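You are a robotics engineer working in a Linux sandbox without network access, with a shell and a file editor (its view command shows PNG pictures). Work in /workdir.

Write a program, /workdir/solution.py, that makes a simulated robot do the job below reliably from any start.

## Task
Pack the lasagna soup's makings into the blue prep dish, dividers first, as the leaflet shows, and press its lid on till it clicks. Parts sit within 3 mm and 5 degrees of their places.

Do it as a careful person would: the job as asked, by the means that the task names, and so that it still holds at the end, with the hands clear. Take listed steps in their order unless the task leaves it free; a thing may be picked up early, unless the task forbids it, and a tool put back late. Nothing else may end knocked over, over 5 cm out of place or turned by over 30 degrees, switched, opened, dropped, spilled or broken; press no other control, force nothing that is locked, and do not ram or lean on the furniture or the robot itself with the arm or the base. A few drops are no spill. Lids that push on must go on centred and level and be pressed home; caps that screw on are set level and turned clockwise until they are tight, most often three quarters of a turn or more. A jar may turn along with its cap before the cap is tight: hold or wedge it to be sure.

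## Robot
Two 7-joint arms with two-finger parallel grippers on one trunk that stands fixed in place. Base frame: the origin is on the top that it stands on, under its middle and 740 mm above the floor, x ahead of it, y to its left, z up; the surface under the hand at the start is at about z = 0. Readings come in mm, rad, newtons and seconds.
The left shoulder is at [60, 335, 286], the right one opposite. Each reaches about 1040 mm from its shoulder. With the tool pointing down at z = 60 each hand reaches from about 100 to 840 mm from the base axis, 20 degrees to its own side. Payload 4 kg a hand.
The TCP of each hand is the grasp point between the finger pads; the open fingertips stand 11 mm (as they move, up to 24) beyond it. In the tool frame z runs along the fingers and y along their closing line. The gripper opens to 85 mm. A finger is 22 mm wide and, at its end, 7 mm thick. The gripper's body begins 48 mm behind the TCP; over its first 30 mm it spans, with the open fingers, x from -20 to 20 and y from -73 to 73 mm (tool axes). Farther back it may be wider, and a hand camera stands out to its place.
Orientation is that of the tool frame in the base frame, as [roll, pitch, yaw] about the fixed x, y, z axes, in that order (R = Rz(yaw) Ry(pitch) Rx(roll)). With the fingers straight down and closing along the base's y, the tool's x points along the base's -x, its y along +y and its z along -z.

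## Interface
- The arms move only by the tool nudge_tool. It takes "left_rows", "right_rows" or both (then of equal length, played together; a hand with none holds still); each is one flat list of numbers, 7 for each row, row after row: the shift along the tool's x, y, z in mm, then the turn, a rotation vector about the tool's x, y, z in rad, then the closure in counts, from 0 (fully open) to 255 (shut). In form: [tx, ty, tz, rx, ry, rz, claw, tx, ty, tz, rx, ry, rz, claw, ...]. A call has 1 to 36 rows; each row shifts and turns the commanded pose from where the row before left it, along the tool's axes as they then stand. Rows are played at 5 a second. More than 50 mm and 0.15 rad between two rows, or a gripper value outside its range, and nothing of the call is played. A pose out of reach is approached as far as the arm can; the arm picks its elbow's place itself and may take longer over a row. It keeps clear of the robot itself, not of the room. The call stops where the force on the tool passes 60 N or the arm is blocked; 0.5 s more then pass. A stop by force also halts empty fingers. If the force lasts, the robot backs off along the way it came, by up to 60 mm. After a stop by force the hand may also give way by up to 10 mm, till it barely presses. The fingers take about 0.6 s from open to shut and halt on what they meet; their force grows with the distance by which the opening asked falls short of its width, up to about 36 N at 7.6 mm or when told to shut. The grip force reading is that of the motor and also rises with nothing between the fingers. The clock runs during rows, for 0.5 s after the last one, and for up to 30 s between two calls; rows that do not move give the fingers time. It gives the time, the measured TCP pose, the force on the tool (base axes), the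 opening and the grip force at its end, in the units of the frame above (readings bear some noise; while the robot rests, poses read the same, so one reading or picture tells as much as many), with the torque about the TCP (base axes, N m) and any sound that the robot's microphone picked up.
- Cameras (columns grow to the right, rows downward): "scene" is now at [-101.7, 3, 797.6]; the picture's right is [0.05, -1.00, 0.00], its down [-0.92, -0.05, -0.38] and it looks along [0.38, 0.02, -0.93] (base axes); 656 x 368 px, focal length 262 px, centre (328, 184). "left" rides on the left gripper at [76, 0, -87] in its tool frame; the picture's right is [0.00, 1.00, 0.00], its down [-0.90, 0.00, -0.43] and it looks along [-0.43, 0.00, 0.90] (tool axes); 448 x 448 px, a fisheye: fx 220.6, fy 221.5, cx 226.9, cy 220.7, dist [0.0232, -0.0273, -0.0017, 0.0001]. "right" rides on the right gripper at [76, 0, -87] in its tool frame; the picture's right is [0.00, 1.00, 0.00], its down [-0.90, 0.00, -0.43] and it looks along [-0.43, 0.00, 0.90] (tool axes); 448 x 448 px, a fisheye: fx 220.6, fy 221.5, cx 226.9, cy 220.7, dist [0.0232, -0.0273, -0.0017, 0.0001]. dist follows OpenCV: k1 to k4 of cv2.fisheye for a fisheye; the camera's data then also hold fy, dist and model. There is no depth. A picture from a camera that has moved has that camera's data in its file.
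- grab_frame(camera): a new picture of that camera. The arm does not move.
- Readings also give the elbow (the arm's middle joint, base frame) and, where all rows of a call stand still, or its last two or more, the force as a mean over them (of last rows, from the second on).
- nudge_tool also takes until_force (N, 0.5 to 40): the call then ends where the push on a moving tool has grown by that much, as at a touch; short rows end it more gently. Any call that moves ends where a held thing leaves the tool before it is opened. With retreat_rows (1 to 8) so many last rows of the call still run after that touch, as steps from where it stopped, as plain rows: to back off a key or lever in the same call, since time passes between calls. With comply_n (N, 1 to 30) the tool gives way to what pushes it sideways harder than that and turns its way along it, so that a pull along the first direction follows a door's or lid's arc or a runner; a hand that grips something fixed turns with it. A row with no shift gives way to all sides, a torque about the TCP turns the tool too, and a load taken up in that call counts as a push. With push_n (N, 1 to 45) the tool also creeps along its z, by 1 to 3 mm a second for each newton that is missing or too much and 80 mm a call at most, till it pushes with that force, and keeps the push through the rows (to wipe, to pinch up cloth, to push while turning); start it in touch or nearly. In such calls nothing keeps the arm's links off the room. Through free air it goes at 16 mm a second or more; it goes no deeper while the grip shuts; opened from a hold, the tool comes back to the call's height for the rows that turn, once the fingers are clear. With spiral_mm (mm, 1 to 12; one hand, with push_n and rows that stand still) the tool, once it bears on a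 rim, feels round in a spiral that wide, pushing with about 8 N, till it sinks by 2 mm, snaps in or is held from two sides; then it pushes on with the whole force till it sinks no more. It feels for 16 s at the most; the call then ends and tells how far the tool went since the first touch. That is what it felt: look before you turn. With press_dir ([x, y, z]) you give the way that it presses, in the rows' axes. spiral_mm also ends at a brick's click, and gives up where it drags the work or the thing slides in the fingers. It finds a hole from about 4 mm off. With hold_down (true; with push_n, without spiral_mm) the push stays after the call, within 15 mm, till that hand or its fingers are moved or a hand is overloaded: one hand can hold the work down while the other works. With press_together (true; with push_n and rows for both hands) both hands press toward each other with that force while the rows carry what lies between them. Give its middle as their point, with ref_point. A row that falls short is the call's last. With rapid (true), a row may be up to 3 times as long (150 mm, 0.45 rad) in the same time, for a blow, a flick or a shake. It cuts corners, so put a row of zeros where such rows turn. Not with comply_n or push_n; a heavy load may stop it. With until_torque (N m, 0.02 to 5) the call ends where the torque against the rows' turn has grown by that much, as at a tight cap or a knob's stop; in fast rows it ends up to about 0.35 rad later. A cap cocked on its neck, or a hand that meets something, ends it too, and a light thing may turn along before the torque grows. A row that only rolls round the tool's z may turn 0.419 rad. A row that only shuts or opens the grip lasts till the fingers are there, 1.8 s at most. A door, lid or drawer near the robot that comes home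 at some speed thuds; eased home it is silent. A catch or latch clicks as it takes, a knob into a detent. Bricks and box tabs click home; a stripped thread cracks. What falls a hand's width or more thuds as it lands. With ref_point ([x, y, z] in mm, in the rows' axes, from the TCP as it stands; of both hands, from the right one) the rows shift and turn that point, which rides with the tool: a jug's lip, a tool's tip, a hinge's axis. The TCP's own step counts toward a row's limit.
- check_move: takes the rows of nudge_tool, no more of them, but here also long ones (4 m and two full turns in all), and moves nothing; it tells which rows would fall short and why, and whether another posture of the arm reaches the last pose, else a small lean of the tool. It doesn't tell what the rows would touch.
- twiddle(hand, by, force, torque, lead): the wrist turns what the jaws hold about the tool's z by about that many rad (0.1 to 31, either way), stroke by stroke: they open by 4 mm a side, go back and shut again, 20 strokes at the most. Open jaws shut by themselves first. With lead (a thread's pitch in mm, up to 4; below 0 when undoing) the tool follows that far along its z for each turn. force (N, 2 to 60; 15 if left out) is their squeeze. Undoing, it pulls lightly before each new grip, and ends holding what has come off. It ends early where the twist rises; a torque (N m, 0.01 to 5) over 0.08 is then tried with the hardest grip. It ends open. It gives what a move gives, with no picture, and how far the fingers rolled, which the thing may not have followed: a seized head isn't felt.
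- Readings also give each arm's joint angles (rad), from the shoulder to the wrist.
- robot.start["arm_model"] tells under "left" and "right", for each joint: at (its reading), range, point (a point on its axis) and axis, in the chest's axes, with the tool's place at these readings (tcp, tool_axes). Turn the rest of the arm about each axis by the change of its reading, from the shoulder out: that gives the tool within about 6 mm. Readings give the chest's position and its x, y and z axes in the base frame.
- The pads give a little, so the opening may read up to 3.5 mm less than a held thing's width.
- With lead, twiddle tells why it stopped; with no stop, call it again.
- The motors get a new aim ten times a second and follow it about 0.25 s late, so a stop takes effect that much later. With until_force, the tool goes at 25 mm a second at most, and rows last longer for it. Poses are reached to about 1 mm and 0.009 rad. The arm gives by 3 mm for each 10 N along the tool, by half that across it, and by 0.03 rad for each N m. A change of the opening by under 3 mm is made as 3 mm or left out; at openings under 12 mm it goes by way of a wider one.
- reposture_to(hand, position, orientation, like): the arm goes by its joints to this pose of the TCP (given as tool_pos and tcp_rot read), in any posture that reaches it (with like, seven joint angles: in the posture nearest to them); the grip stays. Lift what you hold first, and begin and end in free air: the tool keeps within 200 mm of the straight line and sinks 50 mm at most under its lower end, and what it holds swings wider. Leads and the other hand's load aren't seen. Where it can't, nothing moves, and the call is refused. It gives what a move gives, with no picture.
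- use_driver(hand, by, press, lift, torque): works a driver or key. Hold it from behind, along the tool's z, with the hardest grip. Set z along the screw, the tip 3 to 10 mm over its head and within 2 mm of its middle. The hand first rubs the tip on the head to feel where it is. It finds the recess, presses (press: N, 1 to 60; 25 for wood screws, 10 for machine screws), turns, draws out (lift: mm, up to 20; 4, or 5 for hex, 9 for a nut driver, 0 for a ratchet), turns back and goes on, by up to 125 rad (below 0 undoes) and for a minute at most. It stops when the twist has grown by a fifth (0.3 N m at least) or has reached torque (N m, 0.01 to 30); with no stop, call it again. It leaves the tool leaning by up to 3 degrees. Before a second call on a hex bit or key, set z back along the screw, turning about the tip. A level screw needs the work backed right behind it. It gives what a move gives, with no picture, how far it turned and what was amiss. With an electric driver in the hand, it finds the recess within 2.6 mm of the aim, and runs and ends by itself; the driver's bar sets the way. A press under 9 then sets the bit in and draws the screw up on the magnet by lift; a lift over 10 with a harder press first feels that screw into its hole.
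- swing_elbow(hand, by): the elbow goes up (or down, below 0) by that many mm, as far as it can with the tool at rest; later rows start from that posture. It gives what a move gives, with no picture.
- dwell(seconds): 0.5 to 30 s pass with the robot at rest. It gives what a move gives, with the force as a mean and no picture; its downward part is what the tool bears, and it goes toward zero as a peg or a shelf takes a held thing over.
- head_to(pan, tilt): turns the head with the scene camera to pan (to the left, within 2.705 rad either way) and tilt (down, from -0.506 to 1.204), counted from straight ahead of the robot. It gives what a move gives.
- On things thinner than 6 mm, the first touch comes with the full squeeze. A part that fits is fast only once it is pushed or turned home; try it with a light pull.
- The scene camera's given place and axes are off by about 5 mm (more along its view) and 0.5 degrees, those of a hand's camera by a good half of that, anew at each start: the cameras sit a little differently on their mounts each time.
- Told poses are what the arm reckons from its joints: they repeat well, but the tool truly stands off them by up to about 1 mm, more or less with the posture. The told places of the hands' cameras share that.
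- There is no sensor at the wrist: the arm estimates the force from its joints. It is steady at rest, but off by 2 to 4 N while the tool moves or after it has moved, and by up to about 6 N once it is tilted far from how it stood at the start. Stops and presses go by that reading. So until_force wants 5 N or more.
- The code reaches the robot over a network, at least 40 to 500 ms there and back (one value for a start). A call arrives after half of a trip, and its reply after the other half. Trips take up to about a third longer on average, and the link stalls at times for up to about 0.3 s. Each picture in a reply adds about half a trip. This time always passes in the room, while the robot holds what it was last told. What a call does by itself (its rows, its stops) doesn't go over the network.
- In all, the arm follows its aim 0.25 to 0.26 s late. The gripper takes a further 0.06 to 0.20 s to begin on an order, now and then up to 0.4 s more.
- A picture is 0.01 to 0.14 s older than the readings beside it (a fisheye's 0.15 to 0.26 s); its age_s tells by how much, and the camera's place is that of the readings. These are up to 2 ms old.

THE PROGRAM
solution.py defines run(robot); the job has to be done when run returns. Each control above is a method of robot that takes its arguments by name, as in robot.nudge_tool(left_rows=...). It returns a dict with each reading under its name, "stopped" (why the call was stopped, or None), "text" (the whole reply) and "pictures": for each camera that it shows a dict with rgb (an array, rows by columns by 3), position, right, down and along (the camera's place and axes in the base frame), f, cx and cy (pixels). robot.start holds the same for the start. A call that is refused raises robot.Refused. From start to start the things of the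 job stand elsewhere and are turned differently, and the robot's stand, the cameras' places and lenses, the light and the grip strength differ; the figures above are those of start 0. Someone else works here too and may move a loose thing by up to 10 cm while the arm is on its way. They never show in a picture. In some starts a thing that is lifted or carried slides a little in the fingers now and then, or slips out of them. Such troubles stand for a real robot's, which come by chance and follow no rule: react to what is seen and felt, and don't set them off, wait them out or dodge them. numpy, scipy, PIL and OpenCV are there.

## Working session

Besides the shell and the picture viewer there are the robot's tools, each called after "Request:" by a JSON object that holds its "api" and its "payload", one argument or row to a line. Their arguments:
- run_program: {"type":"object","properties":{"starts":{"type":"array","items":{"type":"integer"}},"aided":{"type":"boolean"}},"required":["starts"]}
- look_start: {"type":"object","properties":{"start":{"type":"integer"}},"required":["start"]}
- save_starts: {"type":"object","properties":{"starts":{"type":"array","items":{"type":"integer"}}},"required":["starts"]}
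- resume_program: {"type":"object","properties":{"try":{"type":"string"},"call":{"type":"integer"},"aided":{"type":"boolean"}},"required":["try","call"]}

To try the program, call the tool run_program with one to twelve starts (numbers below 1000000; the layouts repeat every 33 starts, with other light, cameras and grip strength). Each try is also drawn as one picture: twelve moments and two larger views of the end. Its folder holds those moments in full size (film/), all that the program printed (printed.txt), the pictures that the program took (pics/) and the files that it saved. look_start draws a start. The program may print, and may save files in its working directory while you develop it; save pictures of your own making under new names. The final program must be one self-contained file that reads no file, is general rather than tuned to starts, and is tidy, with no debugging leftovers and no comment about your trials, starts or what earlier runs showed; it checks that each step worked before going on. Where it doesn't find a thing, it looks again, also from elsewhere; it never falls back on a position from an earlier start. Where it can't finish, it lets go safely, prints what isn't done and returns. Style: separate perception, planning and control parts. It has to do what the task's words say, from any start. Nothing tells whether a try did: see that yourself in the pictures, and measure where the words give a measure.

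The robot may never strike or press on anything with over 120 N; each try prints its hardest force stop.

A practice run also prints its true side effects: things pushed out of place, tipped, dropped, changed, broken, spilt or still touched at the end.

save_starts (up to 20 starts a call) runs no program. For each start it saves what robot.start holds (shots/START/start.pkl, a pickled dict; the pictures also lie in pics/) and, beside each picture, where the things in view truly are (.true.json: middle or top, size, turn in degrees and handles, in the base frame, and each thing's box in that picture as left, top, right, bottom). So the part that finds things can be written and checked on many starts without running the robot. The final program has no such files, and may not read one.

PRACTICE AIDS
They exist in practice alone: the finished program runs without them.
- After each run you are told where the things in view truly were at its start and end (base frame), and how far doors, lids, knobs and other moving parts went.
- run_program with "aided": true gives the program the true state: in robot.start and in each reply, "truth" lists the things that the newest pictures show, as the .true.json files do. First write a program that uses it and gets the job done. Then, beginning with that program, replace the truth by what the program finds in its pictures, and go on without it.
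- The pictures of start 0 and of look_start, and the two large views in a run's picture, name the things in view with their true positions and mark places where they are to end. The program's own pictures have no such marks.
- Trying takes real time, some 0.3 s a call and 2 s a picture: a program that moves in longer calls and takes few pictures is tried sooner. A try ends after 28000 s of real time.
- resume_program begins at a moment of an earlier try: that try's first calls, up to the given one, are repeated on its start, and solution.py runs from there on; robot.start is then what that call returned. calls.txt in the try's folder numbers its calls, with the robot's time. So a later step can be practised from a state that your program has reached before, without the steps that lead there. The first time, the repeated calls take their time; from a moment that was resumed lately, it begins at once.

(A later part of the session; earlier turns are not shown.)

```bash
cd /workdir; cat $(ls -d runs/*/ | tail -1)printed.txt | cut -c1-200
```

```text
 r [ 299.6 -620.8  300.2] err [-0.4 -0.8  0.2] [2 1 2] F [1.3, -0.2, -1.2] gap 85.1 0.0  
 l [475.3 -64.3 149.8] err [-0.4 -0.2 -0.2] [-2  2 -3] F [0.3, 0.4, -1.8] gap 85.1 0.1  
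    [0.492, 0.82, -0.534, 1.241, 0.41, 1.185, 1.864] [333.0, 191.0, 575.2]
 l [475.5 -63.9  90.2] err [-0.2  0.2  0.2] [-2  2 -3] F [-0.4, 1.1, -1.3] gap 85.1 0.0  
    [0.497, 0.892, -0.508, 1.309, 0.447, 1.052, 1.834] [349.0, 180.0, 553.1]
again l [475.6 -64.   90.4] err [-0.1  0.1  0.4] [-2  2 -3] F [-0.4, 1.1, -1.2] gap 85.1 0.1  
half l [475.6 -64.   90.4] err [-0.6  0.1  0.4] [-2  2 -3] F [-0.1, 1.3, -1.3] gap 85.1 0.1  
 l [421.1 -31.6 150.5] err [-0.  -0.3  0.5] [-4  1  1] F [1.5, -1.0, -1.9] gap 85.1 0.1  
    [0.679, 0.63, -0.168, 1.51, 0.113, 1.009, 0.45] [256.1, 179.0, 626.2]
 l [421.  -31.5  90.1] err [-0.1 -0.2  0.1] [-2  1  1] F [-0.7, 1.3, 0.8] gap 85.1 0.1  
    [0.686, 0.717, -0.157, 1.574, 0.133, 0.86, 0.435] [276.6, 160.0, 604.0]
again l [421.  -31.5  90.2] err [-0.1 -0.2  0.2] [-2  1  1] F [-0.9, 1.2, 0.7] gap 85.1 0.0  
half l [421.  -31.5  90.2] err [-0.6 -0.2  0.2] [-2  1  1] F [-0.8, 1.3, 0.7] gap 85.1 0.0  
 l [387.8 -85.5 149.9] err [-0.5  0.4 -0.1] [2 0 0] F [0.6, -0.4, 0.6] gap 85.1 0.1  
    [1.047, 0.665, 0.25, 1.445, -0.175, 1.054, -1.007] [195.0, 107.1, 616.4]
 l [388.3 -85.4  90.1] err [-0.   0.5  0.1] [2 0 0] F [-0.6, 0.6, 1.5] gap 85.1 0.0  
    [1.037, 0.745, 0.229, 1.51, -0.195, 0.909, -0.99] [211.1, 86.1, 594.2]
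again l [388.2 -85.4  90.3] err [-0.1  0.5  0.3] [2 0 0] F [-0.5, 0.7, 1.2] gap 85.1 0.1  
half l [388.2 -85.4  90.3] err [-0.6  0.5  0.3] [2 0 0] F [-0.6, 0.5, 1.4] gap 85.1 0.0  
 l [ 443.2 -118.8  149.7] err [ 0.3 -0.1 -0.3] [ 1 -3  2] F [-1.7, -0.5, -1.1] gap 85.1 0.0  
    [1.164, 0.846, 0.632, 1.192, -0.483, 1.246, -2.365] [192.1, 41.2, 562.0]
 l [ 442.6 -118.4   89.9] err [-0.3  0.3 -0.1] [ 1 -3  0] F [0.0, -0.4, 1.3] gap 85.1 0.1  
    [1.159, 0.913, 0.6, 1.264, -0.518, 1.114, -2.332] [200.1, 25.1, 539.9]
again l [ 442.7 -118.4   90.1] err [-0.2  0.3  0.1] [ 1 -3  0] F [0.2, -0.3, 1.4] gap 85.1 0.0  
half l [ 443.9 -118.2   89.8] err [ 0.5  0.5 -0.2] [ 1 -3  0] F [-0.9, -0.9, 1.5] gap 85.1 0.1  
 l [432.2 -74.7 159.8] err [ 0.2  0.3 -0.2] [ 2  2 -4] F [-1.1, -0.4, -0.6] gap 85.1 0.0  
 l [ 185.1 -225.6  118.7] err [-0.9  1.4 -1.3] [ 0 -2 -2] F [0.7, 0.9, 0.2] gap 24.9 0.0  
    [1.23, 0.798, -0.22, 1.302, 0.182, 1.059, 0.271] [164.9, 49.0, 581.0]
 l [ 185.9 -226.6   52.9] err [-0.1  0.4 -1.1] [-2  1  0] F [-0.9, -0.4, 0.4] gap 24.9 0.0  
grip l [ 186.  -226.6   53.1] err [ 0.   0.4 -0.9] [-3  0  0] F [-0.7, -0.6, 0.8] gap 4.0 31.8  
lift l [ 186.2 -226.3  129.4] err [ 0.2  0.7 -0.6] [3 0 0] F [-0.5, 0.0, -1.0] gap 4.0 31.5  
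   TRUTH long divider [186.0, -226.0, 106.0] -100.0 tilt 0 [81.0, 131.0] in dish [  87.  -275.2  106. ] -24.0
   TRUTH divider holder [162.0, -223.0, 10.0] -100.0 tilt 0 [0.0, 20.0] in dish [  78.3 -297.8   10. ] -24.0
 l [432.7 -73.9 129.8] err [ 0.7  1.1 -0.2] [0 1 0] F [-2.7, -1.7, -0.8] gap 4.0 32.3  
 l [431.8 -74.7 111.5] err [-0.2  0.3 -0.5] [ 0  1 -2] F [-1.2, 0.7, -1.8] gap 4.0 32.5  
   TRUTH long divider [432.0, -75.0, 88.0] -76.0 tilt 0 [64.0, 113.0] in dish [ 0.  0. 88.] 0.0
in l [432.1 -74.9 101.4] err [ 0.1  0.1 -0.6] [ 0  1 -2] F [-1.3, 0.0, -0.9] gap 4.0 31.8  
   TRUTH long divider [432.0, -76.0, 78.0] -76.0 tilt 0 [54.0, 103.0] in dish [ 1.  -0.2 78. ] 0.0
in l [432.  -74.6  97.6] err [ 0.   0.4 -0.4] [ 0  1 -2] F [-1.6, -0.4, 0.4] gap 4.0 32.1  
   TRUTH long divider [432.0, -75.0, 75.0] -76.0 tilt 0 [50.0, 99.0] in dish [ 0.  0. 75.] 0.0
in l [432.3 -74.9  93.3] err [ 0.3  0.1 -0.7] [ 0  1 -2] F [-2.2, -1.7, 0.7] gap 4.0 31.7  
   TRUTH long divider [432.0, -75.0, 70.0] -76.0 tilt 0 [46.0, 94.0] in dish [ 0.  0. 70.] 0.0
in l [432.6 -74.9  89.4] err [ 0.6  0.1 -0.6] [ 0  1 -2] F [-1.8, -0.5, 0.6] gap 4.0 31.7  
   TRUTH long divider [432.0, -75.0, 66.0] -76.0 tilt 0 [42.0, 90.0] in dish [ 0.  0. 66.] 0.0
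in l [432.5 -75.1  79.9] err [ 0.5 -0.1 -0.1] [ 0  1 -2] F [-0.6, 1.3, 0.7] gap 4.0 32.0  
   TRUTH long divider [432.0, -75.0, 57.0] -76.0 tilt 0 [33.0, 81.0] in dish [ 0.  0. 57.] 0.0
in l [432.5 -75.   69.7] err [ 0.5  0.  -0.3] [ 0  1 -2] F [-0.3, 0.4, 0.5] gap 4.0 31.9  
   TRUTH long divider [432.0, -75.0, 46.0] -76.0 tilt 0 [22.0, 71.0] in dish [ 0.  0. 46.] 0.0
in l [432.7 -74.9  60. ] err [0.7 0.1 0. ] [ 0  1 -2] F [0.8, -0.8, -0.1] gap 4.0 31.8  
   TRUTH long divider [432.0, -75.0, 37.0] -76.0 tilt 0 [13.0, 61.0] in dish [ 0.  0. 37.] 0.0
in l [432.8 -74.9  55.6] err [ 0.8  0.1 -0.4] [ 0  1 -2] F [-1.1, -0.9, -0.4] gap 4.0 32.2  
   TRUTH long divider [432.0, -75.0, 33.0] -76.0 tilt 0 [8.0, 57.0] in dish [ 0.  0. 33.] 0.0
in l [432.6 -75.2  53.5] err [ 0.6 -0.2 -0.5] [ 0  1 -2] F [-1.4, -0.9, 0.0] gap 4.0 32.0  
   TRUTH long divider [432.0, -75.0, 30.0] -76.0 tilt 0 [6.0, 55.0] in dish [ 0.  0. 30.] 0.0
in l [432.7 -75.2  53.1] err [ 0.7 -0.2  1.1] [ 0  1 -2] F [-1.9, 0.3, 3.8] gap 4.0 32.0  
   TRUTH long divider [433.0, -75.0, 30.0] -76.0 tilt 0 [6.0, 54.0] in dish [ 0.2  1.  30. ] 0.0
in l [432.6 -75.2  53.1] err [ 0.6 -0.2  3.1] [ 0 -2 -2] F [-1.3, 0.2, 6.5] gap 4.0 31.9  
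   TRUTH long divider [432.0, -75.0, 30.0] -76.0 tilt 0 [6.0, 54.0] in dish [ 0.  0. 30.] 0.0
 l [432.5 -75.2  53.1] err [ 0.5 -0.2  3.1] [ 0  1 -2] F [-1.9, 0.1, 0.8] gap 23.9 0.1  
 l [432.3 -74.8 130.1] err [0.3 0.2 0.1] [-2  0 -2] F [-0.2, -0.8, -0.9] gap 23.9 0.0  
   TRUTH long divider [432.0, -75.0, 30.0] -76.0 tilt 0 [6.0, 54.0] in dish [ 0.  0. 30.] 0.0
   TRUTH prep dish [432.0, -75.0, 29.0] -76.0 tilt 0 [0.0, 58.0] in dish [ 0.  0. 29.] 0.0
 l [ 154.8 -226.   119.8] err [20.3 12.7 -0.2] [ 0 -4 28] F [-0.6, -1.4, -0.3] gap 23.9 0.1  {'left hand out of reach, approached as far as the arm can': 'row 9 (row 9: the arm would meet the other ar
 l [ 154.  -226.6  119.1] err [19.5 12.1 65.1] [ 0 -4 28] F [0.0, -0.4, 0.7] gap 23.9 0.2  {'left hand out of reach, approached as far as the arm can': 'row 1 (row 1: the arm would meet the other arm;
grip l [ 154.1 -226.6  119.3] err [0.1 0.  0.2] [0 0 0] F [0.2, -0.4, 0.5] gap 0.0 29.1  
lift l [ 154.1 -226.6  119.3] err [ 19.6  12.1 -10.7] [ 0 -4 28] F [0.2, -0.4, 0.4] gap 0.0 29.0  {'left hand out of reach, approached as far as the arm can': 'row 1 (row 1: the arm would meet the oth
   TRUTH short divider [138.0, -219.0, 30.0] -100.0 tilt 0 [6.0, 54.0] in dish [  68.6 -320.1   30. ] -24.0
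   TRUTH divider holder [162.0, -223.0, 10.0] -100.0 tilt 0 [0.0, 20.0] in dish [  78.3 -297.8   10. ] -24.0
 l [ 420.9 -108.9  128.7] err [ 1.   0.  -1.3] [ 0  0 -2] F [-1.7, 1.6, 0.8] gap 0.0 29.0  
 l [ 420.1 -109.1  111.1] err [ 0.2 -0.2 -0.9] [ 0  0 -2] F [-0.6, 0.2, -1.2] gap 0.0 28.4  
   TRUTH short divider [138.0, -219.0, 30.0] -100.0 tilt 0 [6.0, 54.0] in dish [  68.6 -320.1   30. ] -24.0
in l [ 420.3 -109.8  101.4] err [ 0.4 -0.9 -0.6] [ 0  0 -2] F [-1.7, -0.5, -0.3] gap 0.0 29.3  
   TRUTH short divider [138.0, -219.0, 30.0] -100.0 tilt 0 [6.0, 54.0] in dish [  68.6 -320.1   30. ] -24.0
in l [ 420.5 -109.7   97.8] err [ 0.6 -0.8 -0.2] [0 0 0] F [-0.5, -0.3, 0.0] gap 0.0 28.9  
   TRUTH short divider [138.0, -219.0, 30.0] -100.0 tilt 0 [6.0, 54.0] in dish [  68.6 -320.1   30. ] -24.0
in l [ 420.5 -109.3   93.2] err [ 0.6 -0.4 -0.8] [ 0  0 -2] F [-0.5, -0.2, -0.3] gap 0.0 28.7  
   TRUTH short divider [138.0, -219.0, 30.0] -100.0 tilt 0 [6.0, 54.0] in dish [  68.6 -320.1   30. ] -24.0
in l [ 420.7 -109.8   89.2] err [ 0.8 -0.9 -0.8] [ 0  0 -2] F [1.0, -0.3, 0.3] gap 0.0 28.7  
   TRUTH short divider [138.0, -219.0, 30.0] -100.0 tilt 0 [6.0, 54.0] in dish [  68.6 -320.1   30. ] -24.0
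in l [ 419.9 -109.    79.6] err [ 0.  -0.1 -0.4] [ 0  0 -2] F [-0.3, 0.0, 1.5] gap 0.0 28.6  
   TRUTH short divider [138.0, -219.0, 30.0] -100.0 tilt 0 [6.0, 54.0] in dish [  68.6 -320.1   30. ] -24.0
in l [ 420.1 -109.4   69.6] err [ 0.2 -0.5 -0.4] [ 0  0 -2] F [-0.9, 0.7, 1.4] gap 0.0 28.7  
   TRUTH short divider [138.0, -219.0, 30.0] -100.0 tilt 0 [6.0, 54.0] in dish [  68.6 -320.1   30. ] -24.0
in l [ 420.5 -109.5   59.8] err [ 0.6 -0.6 -0.2] [ 0  0 -2] F [-1.1, -1.0, 0.9] gap 0.0 29.2  
   TRUTH short divider [138.0, -219.0, 30.0] -100.0 tilt 0 [6.0, 54.0] in dish [  68.6 -320.1   30. ] -24.0
in l [ 420.1 -109.5   55.9] err [ 0.2 -0.6 -0.1] [ 0  0 -2] F [-0.9, -1.3, 1.4] gap 0.0 28.9  
   TRUTH short divider [138.0, -219.0, 30.0] -100.0 tilt 0 [6.0, 54.0] in dish [  68.6 -320.1   30. ] -24.0
in l [ 420.2 -109.5   53.7] err [ 0.3 -0.6 -0.3] [ 0  0 -2] F [-0.5, -1.8, 0.5] gap 0.0 29.0  
   TRUTH short divider [138.0, -219.0, 30.0] -100.0 tilt 0 [6.0, 54.0] in dish [  68.6 -320.1   30. ] -24.0
in l [ 420.1 -109.6   51.9] err [ 0.2 -0.7 -0.1] [ 0  0 -2] F [-0.9, -1.4, 0.7] gap 0.0 28.5  
   TRUTH short divider [138.0, -219.0, 30.0] -100.0 tilt 0 [6.0, 54.0] in dish [  68.6 -320.1   30. ] -24.0
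in l [ 420.1 -109.4   49.5] err [ 0.2 -0.5 -0.5] [ 0  0 -2] F [-1.0, -1.3, 0.7] gap 0.0 28.7  
   TRUTH short divider [138.0, -219.0, 30.0] -100.0 tilt 0 [6.0, 54.0] in dish [  68.6 -320.1   30. ] -24.0
 l [ 420.2 -109.5   49.6] err [ 0.3 -0.6 -0.4] [ 0  0 -2] F [-1.0, -1.3, 0.5] gap 23.9 0.0  
 l [ 420.3 -109.1  130.4] err [ 0.4 -0.2  0.4] [-1 -2  0] F [-0.5, 0.4, -1.6] gap 23.9 0.1  
   TRUTH long divider [432.0, -75.0, 30.0] -76.0 tilt 0 [6.0, 54.0] in dish [ 0.  0. 30.] 0.0
   TRUTH short divider [138.0, -219.0, 30.0] -100.0 tilt 0 [6.0, 54.0] in dish [  68.6 -320.1   30. ] -24.0
   TRUTH prep dish [432.0, -75.0, 29.0] -76.0 tilt 0 [0.0, 58.0] in dish [ 0.  0. 29.] 0.0
```

```bash
cd /workdir; ls; ls src dev runs; cat src/a_geometry.py
```

```text
dev
pics
runs
shots
solution.py
src
start0
view
dev:
cal006.pkl
dishcal.py
explore_base.py
fcal.py
fing.py
leaf.py
leaf2.py
leafmean.npy
tk.py
x1.py
xlib.py

runs:
003_start0
004_start0
005_start12
006_start0
007_start0
008_start0

src:
a_geometry.py
c_camera.py
"""Pack the lasagna soup's makings into the blue prep dish and press its lid on.

Parts of this file: geometry, the things of the job, perception, planning, control, the job.
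Lengths are in mm and angles in rad. A pose is a 4 x 4 matrix, in the base frame unless told otherwise.
"""
import itertools
from dataclasses import dataclass, field

import cv2
import numpy as np
from scipy import ndimage
from scipy.spatial import ConvexHull
from scipy.spatial.transform import Rotation

# ======================================================================================================
# Geometry
# ======================================================================================================

X, Y, Z = np.eye(3)


def unit(v):
    return v / np.maximum(np.linalg.norm(v, axis=-1, keepdims=True), 1e-12)


def wrap(angle, period=2 * np.pi):
    return (angle + period / 2) % period - period / 2


def rotation(rotvec):
    return cv2.Rodrigues(np.array(rotvec, float))[0]


def rotvec_of(matrix):
    return Rotation.from_matrix(matrix[:3, :3]).as_rotvec()


def pose_of(position=(0, 0, 0), rotvec=(0, 0, 0)):
    pose = np.eye(4)
    pose[:3, :3], pose[:3, 3] = rotation(rotvec), position
    return pose


def flat_pose(x, y, z=0.0, yaw=0.0):
    return pose_of((x, y, z), Z * yaw)


def inverse(pose):
    out = np.eye(4)
    out[:3, :3] = pose[:3, :3].T
    out[:3, 3] = -out[:3, :3] @ pose[:3, 3]
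    return out


def moved(pose, points):
    return np.asarray(points, float) @ pose[:3, :3].T + pose[:3, 3]


def shifted(pose, shift):
    out = pose.copy()
    out[:3, 3] += shift
    return out


def at_height(pose, z):
    return shifted(pose, Z * (z - pose[2, 3]))


def yaw_of(pose):
    return np.arctan2(-pose[0, 1], pose[1, 1])


def apart(a, b):
    """Distance and angle between two poses."""
    return np.linalg.norm(a[:3, 3] - b[:3, 3]), np.linalg.norm(rotvec_of(a[:3, :3].T @ b[:3, :3]))


def box_points(xs, ys, zs):
    return np.array(list(itertools.product(xs, ys, zs)), float)


def ring_points(half_x, half_y, radius, z, per_corner=6):
    """A rounded rectangle, counter-clockwise from above; a circle where the radius is the half size."""
    out = []
    for k, (sx, sy) in enumerate(((1, 1), (-1, 1), (-1, -1), (1, -1))):
        for a in (k + (np.arange(per_corner) + 0.5) / per_corner) * np.pi / 2:
            reach = radius / np.cos(np.pi / 4 / per_corner)
            out.append((sx * (half_x - radius) + reach * np.cos(a), sy * (half_y - radius) + reach * np.sin(a), z))
    return np.array(out)


def segment_gaps(a0, a1, b0, b1):
    """Shortest distances between segments a and b; the arguments broadcast."""
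    da, db, w = a1 - a0, b1 - b0, a0 - b0
    aa, bb, ab = (da * da).sum(-1) + 1e-9, (db * db).sum(-1) + 1e-9, (da * db).sum(-1)
    aw, bw = (da * w).sum(-1), (db * w).sum(-1)
    s = np.clip((ab * bw - bb * aw) / np.maximum(aa * bb - ab * ab, 1e-6), 0, 1)
    t = np.clip((ab * s + bw) / bb, 0, 1)
    s = np.clip((ab * t - aw) / aa, 0, 1)
    return np.linalg.norm(w + s[..., None] * da - t[..., None] * db, axis=-1)


class Solid:
    """A convex body, given by points."""

    def __init__(self, points, planes=None):
        self.points = np.asarray(points, float)
        if planes is None:
            planes = np.unique(np.round(ConvexHull(self.points).equations, 5), axis=0)
        self.planes = planes

    def at(self, pose):
        return Solid(moved(pose, self.points), self.planes @ inverse(pose))

    def gaps(self, points):
        """How far points lie outside (never more than the true distance); below 0 inside."""
        return (points @ self.planes[:, :3].T + self.planes[:, 3]).max(-1)

    def hides(self, eye, points, margin):
        """Whether the body, grown by margin, lies between the eye and each point."""
        start = self.planes[:, :3] @ eye + self.planes[:, 3] - margin
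        slope = (points - eye) @ self.planes[:, :3].T
        with np.errstate(divide="ignore", invalid="ignore"):
            t = -start / slope
        enter = np.where(slope < 0, t, 0).max(-1)
        leave = np.where(slope >= 0, t, 1).min(-1)
        return np.maximum(enter, 0) < np.minimum(leave, 1)


class Rod:
    """A segment with a radius."""

    def __init__(self, a, b, radius):
        self.a, self.b, self.radius = np.asarray(a, float), np.asarray(b, float), radius

    def gaps(self, points):
        return segment_gaps(points, points, self.a, self.b) - self.radius

    def hides(self, eye, points, margin):
        return segment_gaps(eye, points, self.a, self.b) < self.radius + margin
```

```bash
cd /workdir; cat src/c_camera.py; cat dev/xlib.py dev/x1.py dev/tk.py
```

```text
# ======================================================================================================
# Perception: pictures, and fitting outlines to them
# ======================================================================================================

FISHEYE_FIELD = 1.02


class View:
    """A picture with its camera. `mount` corrects the told pose of the camera, in the camera's axes."""

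    def __init__(self, camera, picture, hand=None, blockers=()):
        self.camera, self.hand, self.blockers = camera, hand, list(blockers)
        self.rgb = np.asarray(picture["rgb"], np.float32)
        self.focal = np.array([picture["f"], picture.get("fy", picture["f"])], float)
        self.centre = np.array([picture["cx"], picture["cy"]], float)
        self.dist = np.array(picture["dist"], float) if picture.get("model") == "fisheye" else None
        axes = np.column_stack([picture[k] for k in ("right", "down", "along")])
        self.told = pose_of(picture["position"], rotvec_of(axes))
        self.mount = np.eye(4)

    @property
    def pose(self):
        return self.told @ self.mount

    @property
    def eye(self):
        return self.pose[:3, 3]

    def project(self, points, mount=None):
        local = moved(inverse(self.told @ (self.mount if mount is None else mount)), points)
        if self.dist is None:
            return self.centre + self.focal * local[..., :2] / np.maximum(local[..., 2:], 1.0)
        off = np.maximum(np.linalg.norm(local[..., :2], axis=-1, keepdims=True), 1e-9)
        angle = np.minimum(np.arctan2(off, local[..., 2:]), 1.5)
        bent = angle * np.polyval([*self.dist[::-1], 1.0], angle ** 2)
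        return self.centre + self.focal * local[..., :2] * bent / off

    def sees(self, points, margin=2.0, blockers=()):
        """Which of the points lie in the picture with nothing known in front of them."""
        uv = self.project(points)
        size = np.array(self.rgb.shape[1::-1])
        seen = ((uv > 4) & (uv < size - 5)).all(-1) & ((points - self.eye) @ self.pose[:3, 2] > 5)
        if self.dist is not None:
            seen &= np.linalg.norm((uv - self.centre) / self.focal, axis=-1) < FISHEYE_FIELD
        for body in (*self.blockers, *blockers):
            seen[seen] = ~body.hides(self.eye, points[seen], margin)
        return seen

    def colours(self, uv):
        """The colours at pixel places, of any shape."""
        flat = uv.reshape(-1, 2).astype(np.float32)
        rows = np.pad(flat, ((0, -len(flat) % 512 + 512), (0, 0))).reshape(-1, 512, 2)
        out = cv2.remap(self.rgb, rows, None, cv2.INTER_LINEAR, borderMode=cv2.BORDER_REPLICATE)
        return out.reshape(-1, 3)[:len(flat)].reshape(*uv.shape[:-1], 3)


def resample(loop, spacing, closed=True):
    """Evenly spaced points along a polyline, and its direction at each."""
    nodes = np.vstack([loop, loop[:1]]) if closed else np.asarray(loop, float)
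    steps = np.diff(nodes, axis=0)
    ends = np.concatenate([[0], np.cumsum(np.linalg.norm(steps, axis=1))])
    count = max(int(ends[-1] / spacing), 2)
    s = (np.arange(count) + 0.5) * ends[-1] / count
    k = np.clip(np.searchsorted(ends, s) - 1, 0, len(steps) - 1)
    return nodes[k] + unit(steps[k]) * (s - ends[k])[:, None], unit(steps[k])


def silhouette(points, eye):
    """The outline of a convex body for an eye above it, counter-clockwise."""
    rel = points - eye
    flat = rel[:, :2] / np.maximum(-rel[:, 2:], 1.0)
    return points[ConvexHull(flat).vertices]


@dataclass
class Edges:
    """Points of a model's outline (in its own frame) and where a picture shows them."""
    points: np.ndarray
    found: np.ndarray
    normals: np.ndarray
    weights: np.ndarray


def find_edges(view, pose, points, directions, cue, least, reach):
    """Search across an outline, by `reach` pixels, for where the cue falls by at least `least` on the way out."""
    uv = view.project(moved(pose, points))
    along = unit(view.project(moved(pose, points + 0.5 * directions)) - uv)
    normals = np.column_stack([-along[:, 1], along[:, 0]])
    step = 0.5
    offsets = np.arange(-reach - 4, reach + 4.01, step)
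    grid = uv[:, None, None] + offsets[:, None, None] * normals[:, None, None] \
        + np.array([-1.0, 0.0, 1.0])[:, None] * along[:, None, None]
    profile = view.colours(grid).mean(2)
    fall = -ndimage.gaussian_filter1d(cue(profile), 1.0 / step, axis=1, order=1) * 2.5 / step
    inner = np.abs(offsets) <= reach
    merit = np.minimum(fall, 3 * least + 0.3 * fall) * inner * (1 - 0.35 * (offsets / (reach + 1)) ** 2)
    rows, k = np.arange(len(uv)), np.clip(merit.argmax(1), 8, len(offsets) - 9)
    strength = fall[rows, k]

    contrast = unit(profile[rows, k - 4] - profile[rows, k + 4])
    slope = -ndimage.gaussian_filter1d((profile * contrast[:, None]).sum(-1), 0.7 / step, axis=1, order=1)
    window = k[:, None] + np.arange(-3, 4)
    k = window[rows, slope[rows[:, None], window].argmax(1)]
    before, peak, after = slope[rows, k - 1], slope[rows, k], slope[rows, k + 1]
    fine = np.clip(0.5 * (before - after) / np.minimum(before - 2 * peak + after, -1e-6), -1, 1)
    weights = np.clip(strength / least - 0.5, 0, 1) * (strength > least)
    return Edges(points, uv + (offsets[k] + fine * step)[:, None] * normals, normals, weights)


@dataclass
class Fit:
    """What fitting gave: the parameters, their standard deviations and, for each sighting, how well it agrees."""
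    params: np.ndarray
    spread: np.ndarray
    support: list = field(default_factory=list)
    seen: list = field(default_factory=list)


def fit_outlines(sightings, start, prior, reaches=(8, 5, 3, 2), centre=None):
    """Adjust parameters till the models' outlines lie on the pictures' edges.

    A sighting is (view, thing, place, blockers); place(params) gives the thing's pose and the camera's mount.
    `prior` holds how far each parameter may be expected to lie from `centre` (or from `start`).
    """
    params, prior = np.array(start, float), np.array(prior, float)
    centre = params.copy() if centre is None else np.array(centre, float)
    normal = np.diag(prior ** -2.0)

    def misses(p, found):
        out = []
        for (view, _, place, _), edges in zip(sightings, found):
            pose, mount = place(p)
            out.append(((view.project(moved(pose, edges.points), mount) - edges.found) * edges.normals).sum(1))
        return out

    for reach in reaches:
        found, seen = [], []
        for view, thing, place, blockers in sightings:
            pose, view.mount = place(params)
            edges, share = thing.edges(view, pose, reach, blockers)
            found.append(edges)
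            seen.append(share)
        weights = np.concatenate([e.weights for e in found])
        for scale in (reach, reach / 2, reach / 4, reach / 4):
            miss = np.concatenate(misses(params, found))
            jac = np.column_stack([(np.concatenate(misses(params + d, found)) - miss) / d.sum()
                                   for d in np.diag(prior * 1e-3)])
            w = weights / (1 + (miss / scale) ** 2) ** 2
            normal = jac.T @ (w[:, None] * jac) + np.diag(prior ** -2.0)
            params -= np.linalg.solve(normal, jac.T @ (w * miss) + (params - centre) / prior ** 2)
    support = [float(((np.abs(m) < 1.0) & (e.weights > 0)).sum() / max(len(m), 1))
               for m, e in zip(misses(params, found), found)]
    return Fit(params, np.sqrt(np.diag(np.linalg.inv(normal))), support, seen)

import pickle
np.set_printoptions(precision=2,suppress=True,linewidth=170)
def dark(c): return -np.log(c.mean(-1)+8)
def tipz(g): return 11+np.sqrt(57.5**2-(37-(85-g)/2)**2)-44
def down(yaw,pitch=0,roll=0): return pose_of((0,0,0),Z*yaw)@pose_of((0,0,0),X*roll)@pose_of((0,0,0),-Y*pitch)@np.diag([-1.,1,-1,1])
def P(x,y,z,yaw=0,pitch=0,roll=0): return shifted(down(yaw,pitch,roll),(x,y,z))
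class B:
    def __init__(s,robot):
        s.robot=robot; s.r=robot.start; s.log=[]; s.T={}; s.truth(robot.start); s.trace=[]
        s.aim={h:s.tool(h) for h in ('left','right')}; s.claw={h:0 for h in s.aim}
    def truth(s,r):
        seen={}
        for t in r.get('truth',[]):
            n=t['name']; seen[n]=seen.get(n,0)+1
            s.T[n+('2' if seen[n]>1 else '')]=t
    def tp(s,n): t=s.T[n]; return flat_pose(*t['centre'],np.radians(t['yaw']))
    def show(s,*names):
        D=inverse(at_height(s.tp('prep dish'),0))
        for n in names:
            t=s.T[n]; print('   TRUTH',n,t['centre'],t['yaw'],'tilt',t['tilt'],t['foot_top_z'],'in dish',moved(D,t['centre']).round(1),t['yaw']-s.T['prep dish']['yaw'])
    def tool(s,h): 
        T=np.eye(4); T[:3,:3]=Rotation.from_euler('xyz',s.r[h+'_tcp_rot']).as_matrix(); T[:3,3]=s.r[h+'_tool_pos']; return T
    def go(s,h,T,gap=None,step=40,still=1,tag='',turn=None,quiet=False,**kw):
        if gap is not None: s.claw[h]=float(np.clip(255-3*gap,0,255))
        A=s.aim[h]; rv=rotvec_of(A[:3,:3].T@T[:3,:3]); d=T[:3,3]-A[:3,3]
        if turn is not None and np.sign((A[:3,:3]@rv)[2])!=turn: rv=rv*(1-2*np.pi/np.linalg.norm(rv))
        n=max(1,int(np.ceil(np.linalg.norm(d)/step)),int(np.ceil(np.linalg.norm(rv)/.14))); rows=[]; R=A[:3,:3]
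        for i in range(n): rows.append([*(R.T@d/n),*(rv/n),s.claw[h]]); R=R@rotation(rv/n)
        rows+=[[0]*6+[s.claw[h]]]*still
        while rows:
            s.r=s.robot.nudge_tool(**{h+'_rows':[float(x) for r in rows[:36] for x in r]},**kw); rows=rows[36:]
        s.truth(s.r); M=s.tool(h); s.aim[h]=T
        if s.r['stopped'] or 'push_n' in kw or 'comply_n' in kw or apart(M,T)[0]>8: s.aim[h]=M
        s.trace.append({k:v for k,v in s.r.items() if k not in('truth','text','pictures')})
        extra={k:v for k,v in s.r.items() if not k.startswith(('left_','right_','chest','head','truth','text','pict','time','stopped')) and 'allow' not in k}
        if not quiet: print(tag,h[0],M[:3,3].round(1),'err',(M[:3,3]-T[:3,3]).round(1),np.round(rotvec_of(M[:3,:3]@T[:3,:3].T)*1000).astype(int),'F',s.r[h+'_contact_force'],'gap',s.r[h+'_finger_gap'],s.r[h+'_gripper_force'],s.r['stopped'] or '',extra or '')
    def by(s,h,d,**kw): s.go(h,shifted(s.aim[h],d),**kw)
    def grip(s,h,gap,**kw): s.go(h,s.aim[h],gap=gap,still=3,**kw)
    def snap(s,c,name=''):
        r=s.robot.grab_frame(camera=c); s.truth(r); r['state']={k:v for k,v in s.r.items() if k not in('truth','text','pictures')}; s.log.append((name,r)); return r
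    def save(s): pickle.dump(s.log,open('log.pkl','wb')); pickle.dump(s.trace,open('trace.pkl','wb'))
def run(robot):
    b=B(robot); h='left'
    b.go('right',P(300,-620,300,-0.8))
    D=at_height(b.tp('prep dish'),0); a=yaw_of(D)
    for k in (1,2,3,4):
        for z in (150,90):
            b.go(h,D@flat_pose(0,0,0,k*np.pi/2)@P(45,0,z),still=2); print('   ',b.r['left_joint angles'],b.r['left_elbow']); b.snap(h,'dish')
        b.go(h,b.aim[h],tag='again'); b.by(h,(0.5,0,0),tag='half'); b.by(h,(0,0,60),quiet=True)
    b.go(h,at_height(D@P(0,0,0,np.pi),160),turn=-1)
    Ld=b.tp('long divider'); G=at_height(Ld,0)@P(0,0,0,np.pi)
    b.go(h,at_height(G,120),gap=24); b.snap(h,'over long'); print('   ',b.r['left_joint angles'],b.r['left_elbow'])
    b.go(h,at_height(G,54),step=20); b.grip(h,0,tag='grip'); b.snap(h,'gripped')
    b.go(h,at_height(G,130),step=15,tag='lift'); b.snap(h,'lifted'); b.show('long divider','divider holder')
    G=D@P(0,0,0,np.pi)
    b.go(h,at_height(G,130)); b.go(h,at_height(G,112),still=2); b.snap(h,'above dish'); b.show('long divider')
    for z in (102,98,94,90,80,70,60,56,54,52,50):
        b.go(h,at_height(G,z),step=4,still=2,tag='in',until_force=15); b.show('long divider')
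        if b.r['stopped']: break
    b.grip(h,24); b.go(h,at_height(G,130)); b.snap(h,'long in'); b.show('long divider','prep dish')
    Ld=b.tp('short divider'); G=at_height(Ld,0)@P(20,0,0,np.pi)
    b.go(h,at_height(G,120),gap=24); b.snap(h,'over short')
    b.go(h,at_height(G,54),step=20); b.grip(h,0,tag='grip'); b.snap(h,'gripped')
    b.go(h,at_height(G,130),step=15,tag='lift'); b.snap(h,'lifted'); b.show('short divider','divider holder')
    G=D@flat_pose(30,0,0,-np.pi/2)@P(20,0,0,np.pi)
    b.go(h,at_height(G,130)); b.go(h,at_height(G,112),still=2); b.snap(h,'above dish'); b.show('short divider')
    for z in (102,98,94,90,80,70,60,56,54,52,50):
        b.go(h,at_height(G,z),step=4,still=2,tag='in',until_force=15); b.show('short divider')
        if b.r['stopped']: break
    b.grip(h,24); b.go(h,at_height(G,130)); b.snap(h,'short in'); b.show('long divider','short divider','prep dish')
    b.save()
import numpy as np, cv2, pickle
from scipy.spatial.transform import Rotation as Rot
def proj(p,X):
    X=np.asarray(X,float); d=X-p['position']
    x,y,z=d@p['right'],d@p['down'],d@p['along']
    if p.get('model')=='fisheye':
        r=np.hypot(x,y); th=np.arctan2(r,z); k=p['dist']; t2=th*th
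        s=th*(1+t2*(k[0]+t2*(k[1]+t2*(k[2]+t2*k[3]))))/np.maximum(r,1e-9)
        return np.stack([p['cx']+p['f']*x*s,p['cy']+p['fy']*y*s],-1)
    return np.stack([p['cx']+p['f']*x/z,p['cy']+p['f']*y/z],-1)
def ray(p,uv):
    uv=np.asarray(uv,float)
    x=(uv[...,0]-p['cx'])/p['f']; y=(uv[...,1]-p['cy'])/p.get('fy',p['f'])
    if p.get('model')=='fisheye':
        rd=np.hypot(x,y); th=rd.copy(); k=p['dist']
        for _ in range(12):
            t2=th*th; th=rd/(1+t2*(k[0]+t2*(k[1]+t2*(k[2]+t2*k[3]))))
        s=np.sin(th)/np.maximum(rd,1e-9); x,y,z=x*s,y*s,np.cos(th)
    else: z=np.ones_like(x)
    d=x[...,None]*p['right']+y[...,None]*p['down']+z[...,None]*p['along']
    return d/np.linalg.norm(d,axis=-1,keepdims=True)
def rect(p,o,eu,ev,ur,vr,res):
    u=np.arange(ur[0],ur[1]+1e-6,res); v=np.arange(vr[1],vr[0]-1e-6,-res)
    U,V=np.meshgrid(u,v); X=np.asarray(o)+U[...,None]*np.asarray(eu)+V[...,None]*np.asarray(ev)
    q=proj(p,X).astype(np.float32)
    return cv2.remap(p['rgb'],q[...,0],q[...,1],cv2.INTER_CUBIC)
def save(name,rgb): cv2.imwrite('/workdir/view/'+name+'.png',np.clip(rgb,0,255).astype(np.uint8)[:,:,::-1] if rgb.ndim==3 else np.clip(rgb,0,255).astype(np.uint8))
def grid(ims,n):
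    h=max(i.shape[0] for i in ims); w=max(i.shape[1] for i in ims)
    ims=[cv2.copyMakeBorder(i,0,h-i.shape[0],0,w-i.shape[1],0) for i in ims]
    while len(ims)%n: ims.append(np.zeros_like(ims[0]))
    return np.vstack([np.hstack(ims[i:i+n]) for i in range(0,len(ims),n)])
def load(run):
    L=pickle.load(open(f'/workdir/runs/{run}/log.pkl','rb'))
    return L
def pic(r): return list(r['pictures'].values())[0]
def up(im,f): return cv2.resize(im,None,fx=f,fy=f,interpolation=cv2.INTER_CUBIC)
```

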